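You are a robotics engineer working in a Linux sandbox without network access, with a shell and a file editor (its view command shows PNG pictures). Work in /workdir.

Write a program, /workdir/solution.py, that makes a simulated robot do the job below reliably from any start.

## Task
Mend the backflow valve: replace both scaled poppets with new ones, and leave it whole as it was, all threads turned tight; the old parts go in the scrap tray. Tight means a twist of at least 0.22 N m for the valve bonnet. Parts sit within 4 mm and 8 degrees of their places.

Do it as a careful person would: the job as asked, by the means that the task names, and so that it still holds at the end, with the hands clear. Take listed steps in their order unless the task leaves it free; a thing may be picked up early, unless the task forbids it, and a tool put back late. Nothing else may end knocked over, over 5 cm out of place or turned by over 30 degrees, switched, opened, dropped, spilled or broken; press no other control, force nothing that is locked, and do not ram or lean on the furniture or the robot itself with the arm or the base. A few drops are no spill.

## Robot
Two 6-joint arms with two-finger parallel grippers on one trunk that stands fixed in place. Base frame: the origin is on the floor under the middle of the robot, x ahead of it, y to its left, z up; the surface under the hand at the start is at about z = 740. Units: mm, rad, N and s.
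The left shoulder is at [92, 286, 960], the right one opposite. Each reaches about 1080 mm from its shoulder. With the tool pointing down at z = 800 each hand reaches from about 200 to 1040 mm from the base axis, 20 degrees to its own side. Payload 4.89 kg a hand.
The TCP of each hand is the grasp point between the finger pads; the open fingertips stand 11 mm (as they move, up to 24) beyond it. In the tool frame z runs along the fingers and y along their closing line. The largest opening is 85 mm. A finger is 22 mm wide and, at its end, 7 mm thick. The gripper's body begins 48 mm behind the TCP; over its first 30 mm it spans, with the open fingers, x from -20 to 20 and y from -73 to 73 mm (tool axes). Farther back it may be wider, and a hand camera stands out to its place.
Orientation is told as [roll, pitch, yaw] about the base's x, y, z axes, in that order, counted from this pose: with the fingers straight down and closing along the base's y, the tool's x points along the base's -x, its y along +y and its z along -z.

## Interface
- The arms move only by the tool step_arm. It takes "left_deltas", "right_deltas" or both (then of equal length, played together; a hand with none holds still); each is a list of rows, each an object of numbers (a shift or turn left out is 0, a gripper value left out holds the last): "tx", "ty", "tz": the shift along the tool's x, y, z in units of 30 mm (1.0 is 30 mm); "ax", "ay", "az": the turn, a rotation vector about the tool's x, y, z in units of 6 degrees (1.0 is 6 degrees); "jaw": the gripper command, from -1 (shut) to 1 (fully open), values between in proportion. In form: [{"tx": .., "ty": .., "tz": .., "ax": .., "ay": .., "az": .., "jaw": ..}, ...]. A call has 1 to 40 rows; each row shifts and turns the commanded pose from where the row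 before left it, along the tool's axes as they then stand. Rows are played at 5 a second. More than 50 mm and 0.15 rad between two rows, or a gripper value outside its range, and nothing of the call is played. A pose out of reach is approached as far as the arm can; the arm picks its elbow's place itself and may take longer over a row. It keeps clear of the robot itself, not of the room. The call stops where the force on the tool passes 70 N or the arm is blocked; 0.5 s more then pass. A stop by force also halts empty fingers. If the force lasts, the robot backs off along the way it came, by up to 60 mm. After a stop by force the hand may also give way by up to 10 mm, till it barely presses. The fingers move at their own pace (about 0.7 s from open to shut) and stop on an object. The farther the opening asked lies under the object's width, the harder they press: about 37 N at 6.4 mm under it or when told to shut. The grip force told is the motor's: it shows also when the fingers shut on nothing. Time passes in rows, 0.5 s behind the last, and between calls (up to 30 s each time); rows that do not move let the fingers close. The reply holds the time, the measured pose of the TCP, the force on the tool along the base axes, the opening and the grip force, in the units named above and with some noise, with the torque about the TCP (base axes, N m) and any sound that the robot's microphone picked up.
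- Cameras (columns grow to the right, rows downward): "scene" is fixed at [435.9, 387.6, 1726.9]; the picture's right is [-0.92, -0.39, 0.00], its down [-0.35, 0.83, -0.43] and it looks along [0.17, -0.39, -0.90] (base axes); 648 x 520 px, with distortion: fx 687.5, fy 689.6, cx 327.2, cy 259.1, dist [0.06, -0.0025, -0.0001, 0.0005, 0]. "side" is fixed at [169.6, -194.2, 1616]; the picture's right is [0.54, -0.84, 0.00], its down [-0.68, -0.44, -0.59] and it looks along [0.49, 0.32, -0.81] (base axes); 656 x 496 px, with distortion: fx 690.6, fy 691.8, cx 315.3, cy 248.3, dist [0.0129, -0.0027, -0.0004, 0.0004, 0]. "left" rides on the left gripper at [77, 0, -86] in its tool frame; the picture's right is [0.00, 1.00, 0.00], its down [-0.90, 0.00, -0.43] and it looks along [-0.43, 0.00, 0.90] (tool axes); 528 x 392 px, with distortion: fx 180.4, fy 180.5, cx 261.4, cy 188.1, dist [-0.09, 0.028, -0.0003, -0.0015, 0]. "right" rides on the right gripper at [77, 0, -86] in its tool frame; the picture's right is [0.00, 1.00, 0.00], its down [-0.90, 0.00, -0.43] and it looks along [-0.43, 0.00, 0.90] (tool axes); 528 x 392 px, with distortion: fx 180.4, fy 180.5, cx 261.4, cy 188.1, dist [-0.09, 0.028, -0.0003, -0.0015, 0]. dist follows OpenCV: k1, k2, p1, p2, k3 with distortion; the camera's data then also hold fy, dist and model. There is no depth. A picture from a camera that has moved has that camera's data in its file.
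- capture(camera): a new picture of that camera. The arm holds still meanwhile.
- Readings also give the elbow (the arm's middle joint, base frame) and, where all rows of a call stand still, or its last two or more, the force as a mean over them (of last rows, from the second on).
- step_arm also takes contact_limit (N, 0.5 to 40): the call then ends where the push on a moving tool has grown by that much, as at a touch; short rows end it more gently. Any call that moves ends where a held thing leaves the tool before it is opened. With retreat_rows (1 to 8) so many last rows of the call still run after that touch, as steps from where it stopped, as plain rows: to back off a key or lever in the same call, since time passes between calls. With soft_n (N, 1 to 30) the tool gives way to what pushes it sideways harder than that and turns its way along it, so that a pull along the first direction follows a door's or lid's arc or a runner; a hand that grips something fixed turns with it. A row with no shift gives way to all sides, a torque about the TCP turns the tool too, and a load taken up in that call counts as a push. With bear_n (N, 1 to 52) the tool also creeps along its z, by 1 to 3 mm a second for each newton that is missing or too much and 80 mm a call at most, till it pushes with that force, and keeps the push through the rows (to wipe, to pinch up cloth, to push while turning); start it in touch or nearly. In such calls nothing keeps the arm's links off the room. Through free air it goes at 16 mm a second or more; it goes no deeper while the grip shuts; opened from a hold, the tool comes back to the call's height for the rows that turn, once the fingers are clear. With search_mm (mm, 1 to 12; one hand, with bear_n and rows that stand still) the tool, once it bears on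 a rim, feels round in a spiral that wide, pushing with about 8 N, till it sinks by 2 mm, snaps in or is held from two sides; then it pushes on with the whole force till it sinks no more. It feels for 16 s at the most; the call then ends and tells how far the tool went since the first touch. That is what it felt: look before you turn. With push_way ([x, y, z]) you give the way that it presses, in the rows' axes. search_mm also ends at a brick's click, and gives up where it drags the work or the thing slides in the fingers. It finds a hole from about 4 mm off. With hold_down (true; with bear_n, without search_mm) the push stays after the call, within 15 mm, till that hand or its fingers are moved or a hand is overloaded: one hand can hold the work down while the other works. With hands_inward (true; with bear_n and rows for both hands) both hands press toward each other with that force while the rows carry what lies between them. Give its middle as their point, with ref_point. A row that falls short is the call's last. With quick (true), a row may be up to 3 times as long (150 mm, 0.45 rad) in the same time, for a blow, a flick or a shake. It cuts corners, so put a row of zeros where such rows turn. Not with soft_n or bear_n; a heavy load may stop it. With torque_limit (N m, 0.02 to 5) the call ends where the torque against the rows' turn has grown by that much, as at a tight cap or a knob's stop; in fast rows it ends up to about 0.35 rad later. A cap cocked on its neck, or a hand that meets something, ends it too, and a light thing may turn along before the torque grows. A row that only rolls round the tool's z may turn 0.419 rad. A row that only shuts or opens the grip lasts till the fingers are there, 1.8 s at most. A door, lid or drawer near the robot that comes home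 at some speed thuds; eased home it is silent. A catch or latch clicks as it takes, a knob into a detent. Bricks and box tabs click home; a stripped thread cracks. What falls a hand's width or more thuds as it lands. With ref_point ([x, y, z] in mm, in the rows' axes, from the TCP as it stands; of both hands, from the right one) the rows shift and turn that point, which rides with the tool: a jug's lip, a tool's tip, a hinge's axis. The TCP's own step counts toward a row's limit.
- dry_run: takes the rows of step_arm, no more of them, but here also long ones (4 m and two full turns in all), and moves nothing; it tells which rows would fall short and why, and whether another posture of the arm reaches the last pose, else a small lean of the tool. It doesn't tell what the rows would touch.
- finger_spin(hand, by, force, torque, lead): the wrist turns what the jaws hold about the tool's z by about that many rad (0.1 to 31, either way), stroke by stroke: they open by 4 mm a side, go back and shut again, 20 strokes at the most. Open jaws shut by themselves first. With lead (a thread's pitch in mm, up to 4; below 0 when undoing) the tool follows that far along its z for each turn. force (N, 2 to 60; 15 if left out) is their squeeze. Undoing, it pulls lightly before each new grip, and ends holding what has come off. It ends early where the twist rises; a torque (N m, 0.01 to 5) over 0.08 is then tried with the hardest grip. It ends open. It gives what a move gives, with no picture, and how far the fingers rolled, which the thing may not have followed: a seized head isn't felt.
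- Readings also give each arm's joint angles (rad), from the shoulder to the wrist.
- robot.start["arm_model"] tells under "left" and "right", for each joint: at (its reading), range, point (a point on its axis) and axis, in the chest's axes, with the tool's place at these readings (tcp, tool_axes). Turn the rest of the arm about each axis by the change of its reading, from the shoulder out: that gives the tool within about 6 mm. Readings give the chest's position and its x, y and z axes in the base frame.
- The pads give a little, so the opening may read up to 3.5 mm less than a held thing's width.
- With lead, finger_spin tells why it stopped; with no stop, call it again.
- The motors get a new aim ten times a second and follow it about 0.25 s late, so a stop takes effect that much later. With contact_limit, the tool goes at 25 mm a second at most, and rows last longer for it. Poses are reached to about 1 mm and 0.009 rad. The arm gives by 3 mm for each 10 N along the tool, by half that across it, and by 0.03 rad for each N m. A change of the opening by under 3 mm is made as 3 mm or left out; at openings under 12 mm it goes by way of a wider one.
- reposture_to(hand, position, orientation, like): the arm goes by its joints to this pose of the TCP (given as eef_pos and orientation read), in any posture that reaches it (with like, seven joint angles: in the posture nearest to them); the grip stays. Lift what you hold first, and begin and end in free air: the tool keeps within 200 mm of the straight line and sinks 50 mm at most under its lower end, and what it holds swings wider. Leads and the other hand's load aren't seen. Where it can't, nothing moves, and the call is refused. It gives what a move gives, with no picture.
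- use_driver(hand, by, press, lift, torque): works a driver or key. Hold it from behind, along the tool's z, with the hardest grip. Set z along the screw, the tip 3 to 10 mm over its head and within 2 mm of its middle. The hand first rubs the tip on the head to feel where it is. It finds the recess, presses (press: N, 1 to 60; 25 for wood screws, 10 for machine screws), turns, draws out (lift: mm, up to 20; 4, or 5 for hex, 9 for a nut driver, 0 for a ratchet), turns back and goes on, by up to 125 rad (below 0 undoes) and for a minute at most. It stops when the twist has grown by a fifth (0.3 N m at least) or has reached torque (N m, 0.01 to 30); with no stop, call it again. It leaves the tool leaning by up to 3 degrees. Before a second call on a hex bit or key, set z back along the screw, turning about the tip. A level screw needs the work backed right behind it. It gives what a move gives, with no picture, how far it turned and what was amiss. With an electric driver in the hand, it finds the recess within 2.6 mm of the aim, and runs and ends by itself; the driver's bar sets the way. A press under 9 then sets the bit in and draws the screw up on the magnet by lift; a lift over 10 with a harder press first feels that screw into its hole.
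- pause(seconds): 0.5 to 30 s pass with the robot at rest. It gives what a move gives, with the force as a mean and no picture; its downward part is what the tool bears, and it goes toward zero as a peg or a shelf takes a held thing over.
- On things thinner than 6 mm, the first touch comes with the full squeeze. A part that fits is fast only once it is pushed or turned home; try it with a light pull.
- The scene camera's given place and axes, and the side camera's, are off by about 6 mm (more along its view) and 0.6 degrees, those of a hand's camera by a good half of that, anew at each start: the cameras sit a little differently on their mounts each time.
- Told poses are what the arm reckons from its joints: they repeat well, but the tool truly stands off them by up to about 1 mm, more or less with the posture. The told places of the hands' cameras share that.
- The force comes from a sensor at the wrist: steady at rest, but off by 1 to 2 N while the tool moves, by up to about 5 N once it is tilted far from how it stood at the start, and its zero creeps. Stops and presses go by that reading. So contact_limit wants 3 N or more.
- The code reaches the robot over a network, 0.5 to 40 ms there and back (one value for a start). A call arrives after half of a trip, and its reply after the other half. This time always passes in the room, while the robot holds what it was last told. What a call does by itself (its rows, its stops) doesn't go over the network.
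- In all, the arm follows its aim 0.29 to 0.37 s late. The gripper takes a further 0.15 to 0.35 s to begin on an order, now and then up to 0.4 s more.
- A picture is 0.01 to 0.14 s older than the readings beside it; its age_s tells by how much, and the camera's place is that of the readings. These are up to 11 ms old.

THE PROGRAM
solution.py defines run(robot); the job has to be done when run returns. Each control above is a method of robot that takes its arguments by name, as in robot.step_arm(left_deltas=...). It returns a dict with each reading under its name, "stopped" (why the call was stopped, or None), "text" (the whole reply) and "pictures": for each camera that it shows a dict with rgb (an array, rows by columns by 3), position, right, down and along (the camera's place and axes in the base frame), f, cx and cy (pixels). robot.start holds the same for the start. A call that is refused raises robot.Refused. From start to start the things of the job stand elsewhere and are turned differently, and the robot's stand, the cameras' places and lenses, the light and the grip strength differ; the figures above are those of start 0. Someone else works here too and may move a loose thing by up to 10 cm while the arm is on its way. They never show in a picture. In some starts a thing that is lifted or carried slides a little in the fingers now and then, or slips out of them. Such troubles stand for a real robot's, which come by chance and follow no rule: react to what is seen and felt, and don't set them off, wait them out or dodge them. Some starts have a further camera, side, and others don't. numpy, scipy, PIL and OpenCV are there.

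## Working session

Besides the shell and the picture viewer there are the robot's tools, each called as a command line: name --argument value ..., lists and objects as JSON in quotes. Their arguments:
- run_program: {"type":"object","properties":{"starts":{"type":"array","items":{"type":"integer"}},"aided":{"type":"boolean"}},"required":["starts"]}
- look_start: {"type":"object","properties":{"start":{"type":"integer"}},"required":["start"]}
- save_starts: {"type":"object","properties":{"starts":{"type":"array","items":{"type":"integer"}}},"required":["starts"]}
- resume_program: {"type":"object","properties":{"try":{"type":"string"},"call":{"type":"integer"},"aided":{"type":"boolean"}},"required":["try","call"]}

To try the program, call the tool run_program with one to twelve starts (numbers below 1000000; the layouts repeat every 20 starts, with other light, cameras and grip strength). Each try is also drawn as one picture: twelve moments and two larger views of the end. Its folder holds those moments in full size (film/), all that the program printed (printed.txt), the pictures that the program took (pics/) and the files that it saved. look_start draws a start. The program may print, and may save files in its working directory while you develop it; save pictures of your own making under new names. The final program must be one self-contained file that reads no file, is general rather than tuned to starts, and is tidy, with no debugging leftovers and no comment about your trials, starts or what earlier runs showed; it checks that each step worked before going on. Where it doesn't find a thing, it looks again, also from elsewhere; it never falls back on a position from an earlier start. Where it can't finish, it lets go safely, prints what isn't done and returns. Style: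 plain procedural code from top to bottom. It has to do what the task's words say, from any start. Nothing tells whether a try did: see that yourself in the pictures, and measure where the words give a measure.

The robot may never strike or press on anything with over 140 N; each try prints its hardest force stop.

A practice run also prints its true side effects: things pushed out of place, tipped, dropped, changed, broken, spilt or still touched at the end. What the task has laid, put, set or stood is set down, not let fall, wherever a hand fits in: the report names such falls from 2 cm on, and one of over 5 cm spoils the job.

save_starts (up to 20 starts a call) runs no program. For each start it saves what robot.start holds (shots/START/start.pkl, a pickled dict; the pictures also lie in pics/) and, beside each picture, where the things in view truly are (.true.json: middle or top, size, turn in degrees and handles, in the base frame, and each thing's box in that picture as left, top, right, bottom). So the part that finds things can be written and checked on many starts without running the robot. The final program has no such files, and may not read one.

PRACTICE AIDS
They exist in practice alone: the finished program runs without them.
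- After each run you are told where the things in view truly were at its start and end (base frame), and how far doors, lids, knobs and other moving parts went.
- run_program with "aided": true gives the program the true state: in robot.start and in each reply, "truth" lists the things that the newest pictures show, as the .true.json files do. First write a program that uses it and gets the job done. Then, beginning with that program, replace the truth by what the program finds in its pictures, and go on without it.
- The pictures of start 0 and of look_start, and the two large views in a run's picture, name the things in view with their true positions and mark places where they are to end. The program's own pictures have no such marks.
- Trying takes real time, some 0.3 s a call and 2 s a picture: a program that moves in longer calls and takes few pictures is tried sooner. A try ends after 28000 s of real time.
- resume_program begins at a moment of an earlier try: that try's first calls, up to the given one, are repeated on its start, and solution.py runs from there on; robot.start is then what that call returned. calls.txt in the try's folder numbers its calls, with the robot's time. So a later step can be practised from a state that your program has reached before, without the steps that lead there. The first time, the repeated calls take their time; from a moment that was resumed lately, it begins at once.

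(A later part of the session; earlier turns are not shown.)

```bash
cd /workdir; wc -l tmp/main.py; cat tmp/mk.sh; cat tmp/ev.sh; ls runs | tail -30
```

```text
1234 tmp/main.py
#!/bin/bash
cd /workdir; cat tmp/main.py tmp/tail.py $1 > solution.py; python -c "import solution"
#!/bin/bash
# events of a run: ev.sh run start [maxlines]
grep -n "FAKE\|TRUTH\|PRINT" /workdir/runs/$1_start$2/log.txt | grep -v "not done\|clock" | python3 -c "
import sys,re
last=None;n=0
for l in sys.stdin:
    k,t=l.rstrip().split(':',1); t=t.strip()
    if t.startswith('FAKE'): kind=t.split()[1][:4] if t.split()[1] not in('old','new') else 'popp'
    if t.startswith('TRUTH'):
        t='TRUTH '+'; '.join(x for x in t[17:].split('; ') if x.startswith(kind) or not x.endswith(' t0'))
    if 'slipped out' in t: continue
    if t==last: n+=1; continue
    if n: print('    x',n+1)
    n=0; last=t; print(k,t[:200])
" | head -${3:-24}
014_start104
014_start105
014_start106
014_start143
014_start148
014_start17
014_start18
014_start19
015_start19
016_start19
017_start19
018_start148
019_start0
019_start1
019_start2
019_start3
019_start4
019_start5
019_start6
019_start7
019_start8
019_start9
020_start0
020_start1
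020_start2
020_start3
020_start5
020_start6
020_start7
020_start9
```

```bash
cd /workdir; sed -n 1,420p tmp/main.py
```

```text
"""Mend the backflow valve: open both chambers, scrap the scaled poppets, fit new ones, close it tight.

Lengths are in mm, angles in rad. A part's pose q is [x, y, z of its foot, azimuth, tilt, spin].
"""
import cv2
import numpy as np
from scipy.ndimage import gaussian_filter1d
from scipy.optimize import least_squares
from scipy.spatial.transform import Rotation as Rot

TABLE = 740.0
CARRY = TABLE + 200             # a held part clears the valve
HIGH = TABLE + 310              # the fingers clear the leaflet
SIDE = {'left': 1, 'right': -1}
REST = {'left': (430, 390), 'right': (430, -480)}       # a wall runs along the table's left edge
CELL = 4.0
MAP_X, MAP_Y = np.meshgrid(np.arange(100, 1100, CELL), np.arange(-750, 750, CELL), indexing='ij')
TIPS = 24.0                     # the shut fingertips stand so far beyond the TCP
FLAT = np.pi / 3                # from one flat of the bonnet's hexagon to the next
PITCH = 2.0
SPACING = 78.0                  # between the chambers
TIGHT = 0.33                    # N m, well over the 0.22 asked for

# Colours as ranges of log(red / green) and log(blue / green), counted from the mat's.
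BRASS = (0.05, 1.1, -2.0, -0.12)
WHITE = (0.07, 0.4, -0.06, 0.36)
BROWN = (0.28, 0.85, -0.4, 0.05)
BLUE = (-2.0, 0.15, 0.3, 3.0)
RED = (0.8, 3.0, -0.3, 0.4)

S = {}


class Trouble(Exception):
    """A step went wrong in a way that another attempt may mend."""


class Unfinished(Exception):
    """The job cannot go on."""


def solid(sides, *rings):
    """Corners of a convex solid about z, from its rings (radius, height)."""
    a = np.arange(sides) * 2 * np.pi / sides
    return np.vstack([np.c_[r * np.cos(a), r * np.sin(a), np.full(sides, z)] for r, z in rings])


CAP = [solid(6, (21.0, 58))]
STEM = [solid(16, (6, 50), (6, 66))]
POPPET = [solid(24, (16, 6), (16, 8)), solid(16, (6.1, 8), (6.1, 66.5))]

# hold: TCP over the foot; width: between the pads; seat, entry: the foot's height over the table
# when the part is home and just before it goes in; lying: its tilt and its grasp place on its side.
KINDS = {
    'bonnet': dict(shape=[solid(24, (26.3, 0), (26.3, 14)), solid(6, (22.5, 14), (22.5, 55.4), (21.1, 56.9))],
                   colour=BRASS, height=58, hold=50, width=39, opening=56, seat=68, entry=132, lying=(1.70, 38)),
    'retainer': dict(shape=[solid(24, (13.3, 0), (13.3, 12))],
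                     colour=BLUE, height=12, hold=25, width=26.5, opening=45, seat=92, entry=128, lying=(1.57, 6)),
    'spring': dict(shape=[solid(16, (9.6, 1.5), (9.6, 37.2))],
                   colour=WHITE, height=40, hold=48, width=20.4, opening=40, seat=52, entry=128, lying=(1.57, 24)),
    'old poppet': dict(shape=POPPET,
                       colour=BROWN, height=68, hold=66, width=12, opening=35, seat=44, entry=92, lying=(1.73, 42)),
    'new poppet': dict(shape=POPPET,
                       colour=WHITE, height=68, hold=66, width=12, opening=35, seat=44, entry=92, lying=(1.73, 42)),
}


# ---------------------------------------------------------------- moving the arms

def wrap(angle, period=2 * np.pi):
    return (angle + period / 2) % period - period / 2


def down(yaw=0.0, lean=0.0):
    """Fingers down and turned by yaw; a positive lean raises the camera's side."""
    return Rot.from_euler('yz', [lean, yaw]).as_matrix() @ np.diag([-1.0, 1.0, -1.0])


def pose(hand):
    now = S['now']
    return np.array(now[hand + '_eef_pos'], float), Rot.from_euler('xyz', now[hand + '_orientation']).as_matrix() @ down()


def yaw_of(hand):
    """The hand's yaw, counted through the wrist's whole range."""
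    joints = S['now'][hand + '_joint angles']
    rough = SIDE[hand] * (joints[6] - joints[0])
    return rough + wrap(S['now'][hand + '_orientation'][2] - rough)


def wrist_room(hand):
    """How far the wrist can still yaw, either way."""
    turned = SIDE[hand] * S['now'][hand + '_joint angles'][6]
    return -3.0 - turned, 3.0 - turned


def row(shift, turn):
    return dict(zip(('tx', 'ty', 'tz', 'ax', 'ay', 'az'), map(float, np.r_[shift / 30, turn / np.radians(6)])))


def play(hand, rows, p1, R1, follow=0.0, **options):
    """Run rows that end at p1, R1; keep track of the commanded pose and of what the hand holds."""
    p0 = S['aim'][hand][0]
    for first in range(0, len(rows), 40):
        S['now'] = S['robot'].step_arm(**{hand + '_deltas': rows[first:first + 40]}, **options)
        if S['now']['stopped']:
            break
    stopped = S['now']['stopped'] or ''
    p, R = pose(hand)
    skew = Rot.from_matrix(R @ R1.T).as_rotvec()
    S['wanted'][hand] = R1
    if stopped and 'contact_limit' in options and 'line' in stopped:
        way = (p1 - p0) / np.linalg.norm(p1 - p0)
        S['aim'][hand] = p0 + way * ((p - p0) @ way), R1
    elif stopped or np.linalg.norm(p - p1) > 4 or np.linalg.norm(skew) > 0.03:
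        S['aim'][hand] = p, R
    else:
        S['aim'][hand] = p1 + follow * (p - p1), Rot.from_rotvec(0.6 * follow * skew).as_matrix() @ R1
    held = S['held']
    if held and held['hand'] == hand and ('left the tool' in stopped or S['now'][hand + '_grip_width'] < held['width'] - 9):
        lose(hand)
    if stopped and not options:
        raise Trouble('the arm was stopped: ' + stopped)
    return bool(stopped)


def lose(hand):
    part, S['held'] = S['held']['part'], None
    xy = pose(hand)[0][:2]
    part['in valve'] = np.linalg.norm(xy - S['chambers'][part['chamber']]) < 70
    part['dropped'] = at_cells(grow(S['plate'], 15), xy[None])[0]
    part['q'] = upright(xy)
    S['now'] = S['robot'].pause(seconds=3)
    raise Trouble('the %s slipped out of the fingers' % part['kind'])


def move(hand, p1, R1=None, opening=None, touch=None):
    """Go straight to a pose; with touch, go gently and tell whether something was met."""
    p0, R0 = S['aim'][hand]
    p1 = np.array(p1, float)
    R1 = S['wanted'][hand] if R1 is None else R1
    turn = Rot.from_matrix(R0.T @ R1).as_rotvec()
    length = np.linalg.norm(p1 - p0)
    n = max(1, int(np.ceil(max(length / (4 if touch else 45), np.linalg.norm(turn) / 0.14))))
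    s = np.linspace(0, 1, n + 1)
    if length / n > 10:
        s = np.r_[s[:-1], 1 - 0.3 / n, 1 - 0.05 / n, 1]
    rows = [row((R0 @ Rot.from_rotvec(turn * a).as_matrix()).T @ (p1 - p0) * (b - a), turn * (b - a))
            for a, b in zip(s, s[1:])]
    if opening is not None:
        rows[0]['jaw'] = opening / 42.5 - 1
    if touch:
        return play(hand, rows, p1, R1, contact_limit=touch)
    return play(hand, rows, p1, R1, follow=0.25)


def twist(hand, angle, rise=0.0, per_row=0.41, **options):
    """Yaw the upright hand about its own axis."""
    p, R = S['aim'][hand]
    n = max(1, int(np.ceil(abs(angle) / per_row)))
    rows = [row(np.array([0, 0, -rise / n]), np.array([0, 0, -angle / n]))] * n
    yaw = Rot.from_matrix(R @ down()).as_euler('xyz')[2] + angle
    stopped = play(hand, rows, p + [0, 0, rise], Rot.from_euler('z', angle).as_matrix() @ R, **options)
    S['wanted'][hand] = down(yaw_of(hand) if stopped else yaw)
    return stopped


def jaws(hand, opening):
    S['now'] = S['robot'].step_arm(**{hand + '_deltas': [{'jaw': opening / 42.5 - 1}]})
    return S['now'][hand + '_grip_width']


def rise(hand, z=CARRY):
    """Go straight up, then set the hand upright."""
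    p = S['aim'][hand][0]
    if p[2] < z - 3:
        move(hand, [p[0], p[1], z])
    if S['wanted'][hand][2, 2] > -0.99:
        move(hand, S['aim'][hand][0], down(yaw_of(hand)))


def travel(hand, xy, z=CARRY, yaw=0.0, opening=None):
    """Bring the upright hand to a place, over everything on the way, with the other hand at rest.

    Parts are carried along the valve's front, not along its open chambers.
    """
    if S['working'] not in (None, hand):
        rest(S['working'])
    S['working'] = hand
    xy = np.array([xy[0], min(xy[1], S['leftmost'])])
    start = S['aim'][hand][0][:2]
    path = np.linspace(start, xy, 40)
    level = HIGH if at_cells(grow(heights() > 200, 10), path).any() else CARRY
    rise(hand, level)
    if S['held'] and at_cells(S['plate'], path).any() and np.linalg.norm(xy - start) > 30:
        front = MAP_X[S['plate']].min() - 30
        for x, y in (start, xy):
            if x > front:
                move(hand, [front, y, level])
    if abs(yaw - yaw_of(hand)) > 0.7:
        twist(hand, np.clip(yaw - yaw_of(hand), *wrist_room(hand)))
    move(hand, [*xy, max(z, level)], down(yaw), opening)
    if z < level:
        move(hand, [*xy, z], down(yaw))


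def rest(hand):
    S['working'] = None
    rise(hand)
    if abs(yaw_of(hand)) > 0.7:
        twist(hand, -yaw_of(hand))
    p = S['aim'][hand][0]
    move(hand, [p[0] - 20, p[1], max(p[2], TABLE + 260)], down())
    move(hand, [*REST[hand], HIGH], down())
    S['working'] = None


def hand_for(xy):
    """The left hand, unless the place is far to the right."""
    return 'left' if xy[1] > -200 and (xy[1] > 0 or np.hypot(xy[0] - 92, xy[1] - 286) < 790) else 'right'


def in_reach(hand, *poses):
    p0, R0 = S['aim'][hand]
    rows = []
    for p, R in poses:
        rows.append(row(R0.T @ (np.array(p) - p0), Rot.from_matrix(R0.T @ R).as_rotvec()))
        p0, R0 = np.array(p), R
    return 'every row is in reach' in S['robot'].dry_run(**{hand + '_deltas': rows})['text']


# ---------------------------------------------------------------- pictures and the map of the table

def remount(view, m):
    """Shift the camera by m[:3] and turn it by m[3:] / 500, both in its own axes."""
    return dict(view, at=view['at'] + view['axes'] @ m[:3], axes=view['axes'] @ Rot.from_rotvec(m[3:] / 500).as_matrix())


def project(view, points):
    d = (points - view['at']) @ view['axes'] @ view['K'].T
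    return np.clip(d[..., :2] / np.maximum(d[..., 2:], 1), -3000, 3000)


def ground(view, pixels, z):
    """Where the rays of these pixels meet the level z."""
    pixels = np.asarray(pixels, float)
    d = np.concatenate([pixels, np.ones(pixels.shape[:-1] + (1,))], -1) @ np.linalg.inv(view['K']).T @ view['axes'].T
    return view['at'] + d * (z - view['at'][2]) / np.minimum(d[..., 2:], -1e-3)


def from_above(view, image, z=TABLE, x=MAP_X, y=MAP_Y):
    """The image laid onto the level z."""
    u = project(view, np.stack([x, y, np.full(x.shape, z)], -1)).astype(np.float32)
    return cv2.remap(image.astype(np.float32), u[..., 0], u[..., 1], cv2.INTER_LINEAR)


def silhouette(view, solids):
    mask = np.zeros(view['rgb'].shape[:2], np.uint8)
    for points in solids:
        cv2.fillConvexPoly(mask, cv2.convexHull(np.round(project(view, points) * 8).astype(np.int32)), 1, shift=3)
    return mask > 0


def grow(mask, pixels):
    return cv2.dilate(mask.astype(np.uint8), np.ones((2 * pixels + 1,) * 2)) > 0


def coloured(view, colour):
    red, blue = view['tint'][..., 0], view['tint'][..., 1]
    return (red > colour[0]) & (red < colour[1]) & (blue > colour[2]) & (blue < colour[3]) & view['seen'] & ~view['mat']


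def add_colours(view):
    """Add each pixel's tint, counted from the mat's, and tell the mat from the things on it."""
    rgb = cv2.GaussianBlur(view['rgb'], (0, 0), 0.6)
    logs = np.log(rgb + 4)
    tint = logs[..., [0, 2]] - logs[..., [1]]
    glare = rgb > 246
    green = (tint.sum(2) < -0.25) & (tint.max(2) < 0.03) & (rgb[..., 1] > 50) & ~glare[..., 1]
    if green.mean() < 0.003:
        raise Trouble('the %s camera does not see the mat' % view['camera'])
    tint -= np.median(tint[green], axis=0)
    glaring_mat = glare[..., 1] & ~glare[..., 0] & ~glare[..., 2] & (np.abs(tint[..., 0] - tint[..., 1]) < 0.12)
    tint[glare.any(2) & (rgb.min(2) > 200)] = np.mean(WHITE[:2]), np.mean(WHITE[2:])
    tint[glaring_mat] = 0
    mat = np.median(rgb[green], axis=0)
    shade = (view['rgb'] @ mat / (mat @ mat))[..., None] * mat
    view.update(tint=tint, mat=(np.linalg.norm(tint, axis=2) < 0.11) & (rgb[..., 1] > 36),
                ink=2 * (view['rgb'] - 0.6 * shade))    # for edges: shadows count for less than colours


def past_fingers(view):
    """The pixels of a hand's camera that neither its fingers nor what they hold cover."""
    hand = view['camera']
    p, R = pose(hand)
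    gap = S['now'][hand + '_grip_width'] / 2 - 3
    tips, left, right, palm = project(view, p + np.array([[11, 0, 24], [-11, -gap, 24], [-11, gap, 24], [-11, 0, 0]]) @ R.T).astype(int)
    seen = np.zeros(view['mat'].shape, bool)
    seen[:tips[1] - 8] = seen[:palm[1], left[0]:right[0]] = True
    if S['held'] and S['held']['hand'] == hand:
        seen &= ~grow(silhouette(view, [S['held']['points'] @ R.T + p]), 8)
    return seen


def look(camera):
    """Take a picture, straighten it, and bring the map up to date."""
    picture = S['robot'].capture(camera=camera)['pictures'][camera]
    K = np.array([[picture['f'], 0, picture['cx']], [0, picture.get('fy', picture['f']), picture['cy']], [0, 0, 1]])
    rgb = cv2.undistort(np.ascontiguousarray(picture['rgb']), K, np.array(picture.get('dist', np.zeros(5)), float))
    view = dict(camera=camera, rgb=rgb.astype(np.float32), K=K, at=np.array(picture['position'], float),
                axes=np.array([picture['right'], picture['down'], picture['along']], float).T)
    view = remount(view, S['mount'].get(camera, np.zeros(6)))
    add_colours(view)
    view['seen'] = past_fingers(view) if camera in SIDE else ~grow(rgb.max(2) == 0, 1)
    if camera in SIDE or not S['mapped']:
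        reach = np.hypot(MAP_X - view['at'][0], MAP_Y - view['at'][1]) < 1.3 * (view['at'][2] - TABLE)
        cells = reach & (from_above(view, view['seen']) > 0.99)
        S['busy'][cells] = from_above(view, cv2.medianBlur(view['mat'].astype(np.uint8), 3))[cells] < 0.5
    return view


def at_cells(image, points):
    i = np.clip(np.round((points[:, 0] - MAP_X[0, 0]) / CELL).astype(int), 0, MAP_X.shape[0] - 1)
    j = np.clip(np.round((points[:, 1] - MAP_Y[0, 0]) / CELL).astype(int), 0, MAP_X.shape[1] - 1)
    return image[i, j]


def heights():
    """How high things may stand on each cell of the map."""
    return np.maximum(S['busy'] * np.where(S['large'], 270, 70), S['necks'] * 122)


def shows(view, mask, centre, radius):
    """The share of a level disc's visible area that the mask covers."""
    disc = silhouette(view, [solid(24, (radius, 0)) + centre]) & view['seen']
    return mask[disc].mean() if disc.sum() > 10 else 0.0


def blobs(view, colour, hidden, gap=1):
    """Patches of a colour that stand on the mat or in the tray; pictures on the leaflet do not."""
    mask = (coloured(view, colour) & ~hidden).astype(np.uint8)
    mask = cv2.morphologyEx(mask, cv2.MORPH_CLOSE, np.ones((2 * gap + 1,) * 2))
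    mask = cv2.morphologyEx(mask, cv2.MORPH_OPEN, np.ones((3, 3)))
    floor = view['mat'] | coloured(view, RED)
    count, labels, stats, _ = cv2.connectedComponentsWithStats(mask)
    for label in np.flatnonzero(stats[1:count, cv2.CC_STAT_AREA] >= 25) + 1:
        blob = np.zeros_like(mask)
        cv2.drawContours(blob, cv2.findContours((labels == label).astype(np.uint8), cv2.RETR_EXTERNAL,
                                                cv2.CHAIN_APPROX_SIMPLE)[0], -1, 1, -1)
        ring = grow(blob, 7) & ~grow(blob, 3) & view['seen'] & ~hidden
        if ring.any() and floor[ring].mean() > 0.45:
            yield blob > 0


# ---------------------------------------------------------------- finding the parts

def upright(xy, z=TABLE, yaw=0.0):
    return np.array([xy[0], xy[1], z, yaw, 0.0, 0.0])


def placed(points, q):
    return np.asarray(points) @ Rot.from_euler('ZYZ', q[3:]).as_matrix().T + q[:3]


def corners(kind):
    return np.vstack(KINDS[kind]['shape'] + [np.zeros((1, 3))])


def middle(kind, q):
    return placed([0, 0, KINDS[kind]['height'] / 2], q)[:2]


def outline(view, shape, q):
    """Points along the shape's outline in this view, in the part's axes, and their outward normals."""
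    pixels = [project(view, placed(points, q)).astype(np.float32) for points in shape]
    hulls = [cv2.convexHull(u, returnPoints=False)[:, 0] for u in pixels]
    spots, normals = [], []
    for k, (points, u, hull) in enumerate(zip(shape, pixels, hulls)):
        others = [pixels[j][hulls[j]] for j in range(len(shape)) if j != k]
        for a, b in zip(hull, np.roll(hull, -1)):
            side = u[b] - u[a]
            length = max(np.hypot(*side), 1e-6)
            n = max(1, int(length / 1.5))
            for s in (np.arange(n) + 0.5) / n:
                if all(cv2.pointPolygonTest(other, tuple(map(float, u[a] + s * side)), True) < -1 for other in others):
                    spots.append(points[a] + s * (points[b] - points[a]))
                    normals.append([side[1] / length, -side[0] / length])
    return np.array(spots), np.array(normals)


def edges(view, shape, q, reach, above):
    """For each outline point, the strongest edge nearby along its normal, and a weight for it."""
    points, normals = outline(view, shape, q)
    points, normals = points[points[:, 2] > above], normals[points[:, 2] > above]
    u = project(view, placed(points, q))
    t = np.arange(-reach - 2, reach + 2.01, 0.2)
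    lines = (u[:, None] + t[:, None] * normals[:, None]).astype(np.float32)
    profile = cv2.remap(view['ink'], lines[..., 0], lines[..., 1], cv2.INTER_CUBIC, borderMode=cv2.BORDER_REPLICATE)
    slope = 5 * np.linalg.norm(gaussian_filter1d(profile, 3, axis=1, order=1), axis=2)
    peaks = np.where((slope >= np.roll(slope, 1, 1)) & (slope > np.roll(slope, -1, 1)), slope, 0)
    best = np.argmax(peaks * np.exp(-0.5 * (t / reach) ** 2), axis=1)
    strength = peaks[np.arange(len(u)), best]
    return points, normals, u + t[best][:, None] * normals, np.where(strength > 5, np.minimum(strength / 20, 1), 0)


def refine(views, shape, q, free, above=-1.0, reaches=(4, 3, 2, 1.5)):
    """Fit the free entries of q to the edges; give q and the share of the outline that agrees."""
    q = np.array(q, float)
    start = q[free]
    for reach in reaches:
        found = [edges(view, shape, q, reach, above) for view in views]
        weights = np.concatenate([f[3] for f in found])

        def misfit(values):
            q[free] = values
            return np.concatenate([((project(view, placed(f[0], q)) - f[2]) * f[1]).sum(1) for view, f in zip(views, found)])

        errors = misfit(least_squares(lambda values: np.r_[misfit(values) * weights, 0.02 * (values - start)], q[free],
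                                      loss='cauchy', f_scale=max(reach / 4, 0.7), x_scale='jac', max_nfev=12).x)
    return q, float(((np.abs(errors) < 0.9) & (weights > 0)).mean())
```

```bash
cd /workdir; sed -n 420,830p tmp/main.py
```

```text
    return q, float(((np.abs(errors) < 0.9) & (weights > 0)).mean())


def free_entries(kind, q):
    if q[4] == 0 or q[4] == np.pi:
        return [0, 1, 3] if kind == 'bonnet' else [0, 1]
    return [0, 1, 3, 5] if kind == 'bonnet' else [0, 1, 3]


def centre_of(mask):
    moments = cv2.moments(mask.astype(np.uint8))
    return np.array([moments['m10'], moments['m01']]) / max(moments['m00'], 1)


def lay_over(view, kind, blob, visible, angles):
    """Rest a part with these angles on the table under the blob; give its overlap with it and its pose."""
    q = np.r_[0.0, 0.0, 0.0, angles]
    q[2] = TABLE - placed(corners(kind), q)[:, 2].min()
    level = placed([0, 0, KINDS[kind]['height'] / 2], q)[2]
    target = ground(view, centre_of(blob), level)[:2]
    q[:2] = target - middle(kind, q)
    for step in range(3):
        whole = silhouette(view, [placed(points, q) for points in KINDS[kind]['shape']])
        mask = whole & visible
        if mask.sum() <= 0.35 * whole.sum():
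            return 0.0, q
        if step < 2:
            q[:2] += target - ground(view, centre_of(mask), level)[:2]
    return (mask & blob).sum() / (mask | blob).sum(), q


def explain(view, kind, blob, visible):
    """The pose, standing or fallen, in which a part of this kind best matches the blob, and how well."""
    spec = KINDS[kind]
    turns = np.arange(6) * np.pi / 6 - np.pi / 2
    hexagon = (0, FLAT / 3, -FLAT / 3) if kind == 'bonnet' else (0,)
    attitudes = [[(a, 0, 0) for a in hexagon], [(a, spec['lying'][0], FLAT / 2) for a in turns]]
    if len(spec['shape']) > 1:
        attitudes.append([(a + np.pi, spec['lying'][0], FLAT / 2) for a in turns])
    if kind == 'bonnet':
        attitudes.append([(a, np.pi, 0) for a in hexagon])
    choices = [(0.0, None)]
    for angles in attitudes:
        overlap, q = max((lay_over(view, kind, blob, visible, a) for a in angles), key=lambda r: r[0])
        if overlap > 0.4:
            q, fit = refine([view], spec['shape'], q, free_entries(kind, q))
            mask = silhouette(view, [placed(points, q) for points in spec['shape']]) & visible
            overlap = (mask & blob).sum() / (mask | blob).sum()
            if overlap > 0.45:
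                choices.append((overlap + fit + 0.05 * (q[4] == 0), q))
    return max(choices, key=lambda c: c[0])


def find(view, kind):
    """The poses of all parts of a kind that this view shows on the table."""
    colour = KINDS[kind]['colour']
    rivals = [other for other in KINDS if other != kind and KINDS[other]['colour'] == colour]
    hidden = grow(silhouette(view, S['valve']), 1 if view['camera'] in SIDE else 6)
    visible = view['seen'] & ~hidden
    poses = []
    for blob in blobs(view, colour, hidden):
        overlap, q = lay_over(view, kind, blob, visible, (0, 0, 0))
        if overlap > 0.2 and 210 < q[0] < 990 and -620 < q[1] < S['leftmost']:
            score, q = explain(view, kind, blob, visible)
            if score > 1.05 and all(explain(view, other, blob, visible)[0] < score + 0.1 for other in rivals):
                poses.append(q)
    return poses


def sighting(view, part):
    """The part's pose in this view: the nearest of its kind that is not known to be another part."""
    kind = part['kind']
    others = [middle(p['kind'], p['q']) for p in S['parts']
              if p is not part and not p['in valve'] and KINDS[p['kind']]['colour'] == KINDS[kind]['colour']]
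    last = middle(kind, part['q'])
    choices = []
    for q in find(view, kind):
        distance = np.linalg.norm(middle(kind, q) - last)
        if all(np.linalg.norm(middle(kind, q) - other) > min(25, distance) for other in others):
            choices.append((distance, q))
    return min(choices, key=lambda c: c[0])[1] if choices else None


def viewpoints(xy, hand=None):
    """Views in search of a thing last seen at xy: from close by, from higher up, then all over the table."""
    for z in (CARRY, HIGH):
        travel(hand or hand_for(xy), xy, z)
        yield look(S['working'])
    rest(S['working'])
    for camera in S['fixed cameras']:
        yield look(camera)
    places = [(x, y) for x in (400, 580, 760) for y in (-480, -240, 0, 240, 480)]
    for place in sorted(places, key=lambda p: (hand_for(p) != hand_for(xy), np.linalg.norm(np.subtract(p, xy)))):
        if hand in (None, hand_for(place)):
            travel(hand_for(place), place, TABLE + 260)
            yield look(S['working'])


def locate(part):
    """Find the part on the table and end with a hand above it; give that hand's view, or None."""
    kind = part['kind']
    for view in viewpoints(middle(kind, part['q'])):
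        q = sighting(view, part)
        if q is None:
            continue
        xy = middle(kind, q)
        hand = hand_for(xy)
        if hand not in S['mount']:
            calibrate(hand)
        if view['camera'] != hand or np.linalg.norm(pose(hand)[0] - [*xy, CARRY]) > 20:
            travel(hand, xy)
            view = look(hand)
            q = sighting(view, part)
        if q is not None:
            part['q'] = q
            return view
    return None


def find_valve(view):
    """The valve's middle and the direction of its pipe, or None."""
    best = None
    for blob in blobs(view, BRASS, np.zeros_like(view['seen']), gap=7):
        points = ground(view, np.argwhere(blob)[:, ::-1], TABLE + 45)[:, :2]
        centre = points.mean(0)
        axes = np.linalg.eigh(np.cov(points.T))[1].T[::-1]
        spread = (points - centre) @ axes.T
        length, width = np.ptp(spread, axis=0)
        if 270 < length < 400 and 55 < width < 150 and (best is None or length > best[0]):
            centre = centre + axes[0] * (spread[:, 0].min() + spread[:, 0].max()) / 2
            best = length, centre, axes[0] * np.sign(axes[0, 1])
    return best and best[1:]


def set_valve(centre, along):
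    """Note where the valve is: boxes round its plate, its pipe and its chambers."""
    across = np.array([along[1], -along[0]])
    boxes = (138, 54, 10), (172, 26, 65), (52, 58, 50), (66, 27, 120)
    S['valve'] = [np.array([[*(centre + a * length * along + b * width * across), TABLE + z]
                            for a in (-1, 1) for b in (-1, 1) for z in (0, top)]) for length, width, top in boxes]
    offset = np.stack([MAP_X, MAP_Y], -1) - centre
    S['valve tops'] = np.max([top * ((np.abs(offset @ along) < length) & (np.abs(offset @ across) < width))
                              for length, width, top in boxes], axis=0)
    S['necks'] = (np.abs(offset @ along) < 72) & (np.abs(offset @ across) < 33)
    S['plate'] = (np.abs(offset @ along) < 180) & (np.abs(offset @ across) < 62)


def find_tray(view):
    """The middle of the tray's red and the best place on it for a poppet, or None."""
    red = from_above(view, coloured(view, RED), TABLE + 25) > 0.5
    room = CELL * cv2.distanceTransform(cv2.medianBlur(red.astype(np.uint8), 3), cv2.DIST_L2, 5)
    if room.max() < 30:
        return None
    best = np.unravel_index(np.argmax(np.minimum(room, 46) - 0.02 * MAP_Y * (room > 0) - 99 * (room < 30)), room.shape)
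    return np.array([MAP_X[room > 20].mean(), MAP_Y[room > 20].mean()]), np.array([MAP_X[best], MAP_Y[best]])


def close_views(xy, yaws):
    """Views of a chamber with the left hand at each of these yaws."""
    views = []
    for yaw in yaws:
        travel('left', xy + 25 * np.array([np.cos(yaw), np.sin(yaw)]), TABLE + 170, yaw, opening=85)
        views.append(look('left'))
    return views


def valve_views():
    """Views of the valve's near and far side, always from the same two poses."""
    views = []
    for yaw in (0, -2.9):
        travel('left', np.mean(S['chambers'], axis=0), yaw=yaw, opening=85)
        views.append(look('left'))
    return views


def fallen_on_valve(view, before, kind):
    """The largest patch of this kind's colour that has appeared on the valve's plate, or None."""
    now, then = (cv2.GaussianBlur(np.log(v['rgb'] + 12), (0, 0), 0.7) for v in (view, before))
    now -= np.median(now - then, axis=(0, 1))
    change = now - np.clip(now, cv2.erode(then, np.ones((3, 3))), cv2.dilate(then, np.ones((3, 3))))
    changed = (change.max(2) > 0.4) | (change.min(2) < -0.6) | (np.ptp(change, axis=2) > 0.2)     # more than a shadow
    columns = silhouette(view, [solid(16, (28, 58), (28, 72), (24, 128)) + [*xy, TABLE] for xy in S['chambers']])
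    mask = (changed & coloured(view, KINDS[kind]['colour']) & ~grow(columns, 1)).astype(np.uint8)
    mask = cv2.morphologyEx(cv2.morphologyEx(mask, cv2.MORPH_CLOSE, np.ones((5, 5))), cv2.MORPH_OPEN, np.ones((3, 3)))
    count, labels = cv2.connectedComponents(grow(mask, 2).astype(np.uint8))
    patches = [(labels == label) & (mask > 0) for label in range(1, count)]
    plate, least = grow(silhouette(view, S['valve'][:1]), 2), 0.1 * KINDS[kind]['width'] * KINDS[kind]['height'] + 30
    return max((patch for patch in patches if patch.sum() > least and (patch & plate).any() and
                (patch & ~silhouette(view, S['valve'][1:2])).sum() > 0.4 * patch.sum()), key=np.sum, default=None)


def see_cap(xy, level, yaws, spread=0):
    """The pose of the upright bonnet that sits at this level within spread of xy."""
    views = close_views(xy, yaws)
    shifts = np.arange(-spread, spread + 1, 8)
    starts = [upright(xy + [dx, dy], level, yaw) for dx in shifts for dy in shifts for yaw in (0, FLAT / 3, -FLAT / 3)]
    free = [0, 1, 3] if spread else [3]
    q = max((refine(views, CAP, q, free, reaches=(6, 3)) for q in starts), key=lambda r: r[1])[0]
    q, fit = refine(views, CAP, q, [0, 1, 3])
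    if fit < 0.55:
        raise Trouble('the hexagon of the bonnet is not seen')
    return q


# ---------------------------------------------------------------- getting ready

def match_marks(views, centre, reach):
    """Pairs of pixels at which two views show the same mark on the mat."""
    x, y = np.meshgrid(centre[0] + np.arange(-240, 241.0), centre[1] + np.arange(-280, 281.0), indexing='ij')
    maps, clear, pairs = [], [], []
    for view in views:
        grey = from_above(view, np.log(view['rgb'].sum(2) + 10), TABLE, x, y)
        maps.append(cv2.GaussianBlur(grey, (0, 0), 1.2) - cv2.GaussianBlur(grey, (0, 0), 4))
        mat = from_above(view, cv2.medianBlur(view['mat'].astype(np.uint8), 5), TABLE, x, y)
        clear.append(np.pad(cv2.erode(mat, np.ones((41, 41)))[32:-32, 32:-32] > 0.5, 32))
    for a in range(len(views)):
        for b in range(a + 1, len(views)):
            marks = cv2.goodFeaturesToTrack(maps[a], 40, 0.02, 15, mask=(clear[a] & clear[b]).astype(np.uint8), blockSize=9)
            for j, i in [] if marks is None else marks[:, 0].astype(int):
                k = 14 + reach
                score = cv2.matchTemplate(maps[b][i - k:i + k + 1, j - k:j + k + 1],
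                                          maps[a][i - 14:i + 15, j - 14:j + 15], cv2.TM_CCOEFF_NORMED)
                peak = np.unravel_index(score.argmax(), score.shape)
                if score.max() > 0.7 and 0 < min(peak) and max(peak) < 2 * reach:
                    cuts = score[peak[0] - 1:peak[0] + 2, peak[1]], score[peak[0], peak[1] - 1:peak[1] + 2]
                    shift = [n - reach + (c[0] - c[2]) / (2 * (c[0] - 2 * c[1] + c[2]) - 1e-9) for n, c in zip(peak, cuts)]
                    mark = np.array([x[i, j], y[i, j], TABLE])
                    pairs.append((a, b, *project(views[a], mark), *project(views[b], mark + [*shift, 0])))
    return np.array(pairs).reshape(-1, 6)


def calibrate(hand):
    """Find how the hand's camera really sits: the marks on the mat must coincide in all its views."""
    for centre in ((450, 170 * SIDE[hand]), (430, 330 * SIDE[hand]), (480, 30 * SIDE[hand])):
        views = []
        for dx, dy, z, yaw in ((30, 0, 270, 0), (20, -70, 150, 0), (20, 70, 150, 0), (0, 0, 150, 1.57),
                               (0, 0, 150, -1.57), (90, 0, 150, 0)):
            place = [centre[0] + dx, centre[1] + dy]
            if not views:
                travel(hand, place, TABLE + z, opening=85)
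            elif abs(yaw - yaw_of(hand)) > 0.7:
                twist(hand, yaw - yaw_of(hand))
            move(hand, [*place, TABLE + z], down(yaw))
            views.append(look(hand))
        mount = np.zeros(6)
        for reach in (16, 3):
            pairs = match_marks([remount(view, mount) for view in views], centre, reach)

            def gaps(m):
                gap = np.zeros((len(pairs), 3))
                for k, view in enumerate(remount(view, m) for view in views):
                    gap[pairs[:, 0] == k] += ground(view, pairs[pairs[:, 0] == k, 2:4], TABLE)
                    gap[pairs[:, 1] == k] -= ground(view, pairs[pairs[:, 1] == k, 4:6], TABLE)
                return np.r_[gap[:, :2].ravel(), m / 10]

            mount = least_squares(gaps, mount, loss='soft_l1', f_scale=0.5).x
        if len(pairs) >= 40 and np.median(np.abs(gaps(mount))) < 0.5:
            S['mount'][hand] = mount
            return
    raise Unfinished('the %s camera could not be calibrated' % hand)


def survey():
    """With the arms aside, map the table and find the valve and the tray."""
    for hand in SIDE:
        rest(hand)
    scene = look('scene')
    S['mapped'] = True
    look('left')
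    bare = cv2.erode((~S['busy']).astype(np.uint8), np.ones((9, 9))) > 0
    S['leftmost'] = MAP_Y[bare].max(initial=0) - 140      # keeps the forearm off the wall
    valve = tray = None
    for view in [scene] if find_valve(scene) and find_tray(scene) else viewpoints(np.array([600.0, 0.0])):
        valve, tray = valve or find_valve(view), tray or find_tray(view)
        if valve and tray:
            break
    else:
        raise Unfinished('the valve or the scrap tray was not found')
    set_valve(*valve)
    S['tray'] = tray[0]
    things = ~scene['mat'] & scene['seen'] & ~grow(coloured(scene, RED), 5) & ~grow(silhouette(scene, S['valve']), 10)
    things = cv2.morphologyEx((from_above(scene, things) > 0.5).astype(np.uint8), cv2.MORPH_OPEN, np.ones((15, 15)))
    S['large'] = grow(things, 3)
    return scene, valve


def measure_chambers(centre, along):
    """Find the chambers by their bonnets; in views from opposite sides the camera's errors cancel."""
    level = TABLE + KINDS['bonnet']['seat'] - 3 * PITCH
    for attempt in range(3):
        try:
            yaws = np.array([0.5, -0.5]) * np.pi + 0.4 * attempt
            first = see_cap(centre - SPACING / 2 * along, level, yaws, 24 + 8 * attempt)[:2]
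            second = see_cap(first + SPACING * along, level, yaws[::-1], 8)[:2]
        except Trouble as trouble:
            print(trouble)
            continue
        if abs(np.linalg.norm(second - first) - SPACING) < 1.5:
            S['chambers'] = [first, second]
            set_valve((first + second) / 2, (second - first) / SPACING)
            return
    raise Unfinished('the bonnets were not found')


# ---------------------------------------------------------------- taking and setting down

def crowding(p, R, opening, tops):
    """How many points of the hand, in this pose, may meet something on the table."""
    fingers = [(x, side * (opening / 2 + y), z) for side in (-1, 1) for x in (-11, 0, 11)
               for y, z in ((1, 21), (8, 21), (14, 0), (22, -25), (32, -50))]
    camera = [(x, y, z) for x in (60, 77, 95) for y in (-22, 0, 22) for z in (-72, -100)]
    points = np.vstack([fingers, camera, solid(12, (45, -90), (45, -150), (55, -210), (60, -280))]) @ R.T + p
    return int((points[:, 2] < TABLE + at_cells(tops, points) - 1).sum())


def heights_round(view, part):
    """The map without the part itself."""
    own = grow(silhouette(view, [placed(points, part['q']) for points in KINDS[part['kind']]['shape']]), 2)
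    return heights() * (from_above(view, own) < 0.5)


def grasp(hand, part, expected=None):
    """Shut the fingers on the part and note how it sits in them."""
    p, R = pose(hand)
    width = jaws(hand, 0)
    if width < 5 or (expected and abs(width - expected) > 3):
        jaws(hand, KINDS[part['kind']]['opening'])
        raise Trouble('the fingers did not close on the %s' % part['kind'])
    points = (placed(corners(part['kind']), part['q']) - p) @ R
    points[:, 1] -= (points[:, 1].min() + points[:, 1].max()) / 2
    S['held'] = dict(hand=hand, part=part, width=width, points=points)
    part['dropped'] = False


def holding_pose(target, R):
    """The TCP's place that puts the held part's lowest point at the target's level, its middle over it."""
    points = S['held']['points'] @ R.T
    return np.array(target) - [*points[:, :2].mean(0), points[:, 2].min()]


def release(hand, q, in_valve=False):
    held, S['held'] = S['held'], None
    held['part'].update({'q': q, 'in valve': in_valve})
    jaws(hand, max(KINDS[held['part']['kind']]['opening'], held['width'] + 17))


def free_spot(hand, R):
    """A bare place on the mat, on the near side of the valve, where the held part can be set down."""
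    chamber = S['chambers'][S['held']['part']['chamber']]
    room = CELL * cv2.distanceTransform((~S['busy']).astype(np.uint8), cv2.DIST_L2, 5)
    tops = heights()
    wanted = chamber + [-150, 80 if hand == 'left' else -40]
    cost = np.hypot(MAP_X - wanted[0], MAP_Y - wanted[1]) + 12 * np.maximum(62 - room, 0)
    cost[(room < 40) | (MAP_X < 350) | (MAP_X > chamber[0] - 60) | (MAP_Y < -170) |
         (MAP_Y > (S['leftmost'] - 30 if hand == 'left' else 130))] = np.inf
    for _ in range(60):
        best = np.unravel_index(np.argmin(cost), cost.shape)
        if np.isinf(cost[best]):
            break
        xy = np.array([MAP_X[best], MAP_Y[best]])
        p = holding_pose([*xy, TABLE + 3], R)
        if not crowding(p, R, S['held']['width'] + 17, tops) and (R[2, 2] < -0.99 or in_reach(hand, ([*p[:2], CARRY], R), (p, R))):
            return xy
        cost[np.hypot(MAP_X - xy[0], MAP_Y - xy[1]) < 25] = np.inf
    raise Trouble('there is no free place on the table')


def put_on_table(hand, yaw=0.0, lean=0.0):
    """Set the held part down on a place that a fresh picture shows to be bare."""
    part, R = S['held']['part'], down(yaw, lean)
    for _ in range(4):
        xy = free_spot(hand, R)
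        travel(hand, xy + 30 * np.array([np.cos(yaw), np.sin(yaw)]), yaw=yaw)
        view = look(hand)
        if shows(view, view['mat'], [*xy, TABLE], 38) > 0.97:
            break
    else:
        raise Trouble('the places on the table were taken')
    p = holding_pose([*xy, TABLE], R)
    move(hand, [*p[:2], CARRY], R)
    move(hand, p + [0, 0, 22])
    move(hand, p - [0, 0, 12], touch=4)
    release(hand, upright(xy))
    move(hand, S['aim'][hand][0] - 45 * R[:, 2])
    rise(hand)
    q = sighting(look(hand), part)
    if q is not None:
        part['q'] = q
    return True


def reach_down(hand, p, opening):
    """Lower the open fingers round a fallen part, as far as they go; tell by how much they stay too high."""
    if move(hand, p, touch=5):
        move(hand, S['aim'][hand][0] + [0, 0, 2 + 13 * (opening / 85) ** 2])        # shutting lengthens the fingers
    return S['aim'][hand][0][2] - p[2]


def try_lifting(hand, part):
    """Shut the fingers, and make sure with a light pull that they hold something loose."""
    grasp(hand, part)
    if np.linalg.norm(S['now'][hand + '_contact_force']) > 25 or move(hand, S['aim'][hand][0] + [0, 0, 16], touch=12):
        release(hand, part['q'])
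        raise Trouble('what the fingers hold does not lift')


def take_fallen(hand, part, view, may_lean):
    """Take a part that lies on its side or head, if possible with the hand leaning to its top; give yaw and lean."""
    q, spec = part['q'], KINDS[part['kind']]
    tops = heights_round(view, part)
    inverted = q[4] == np.pi
```

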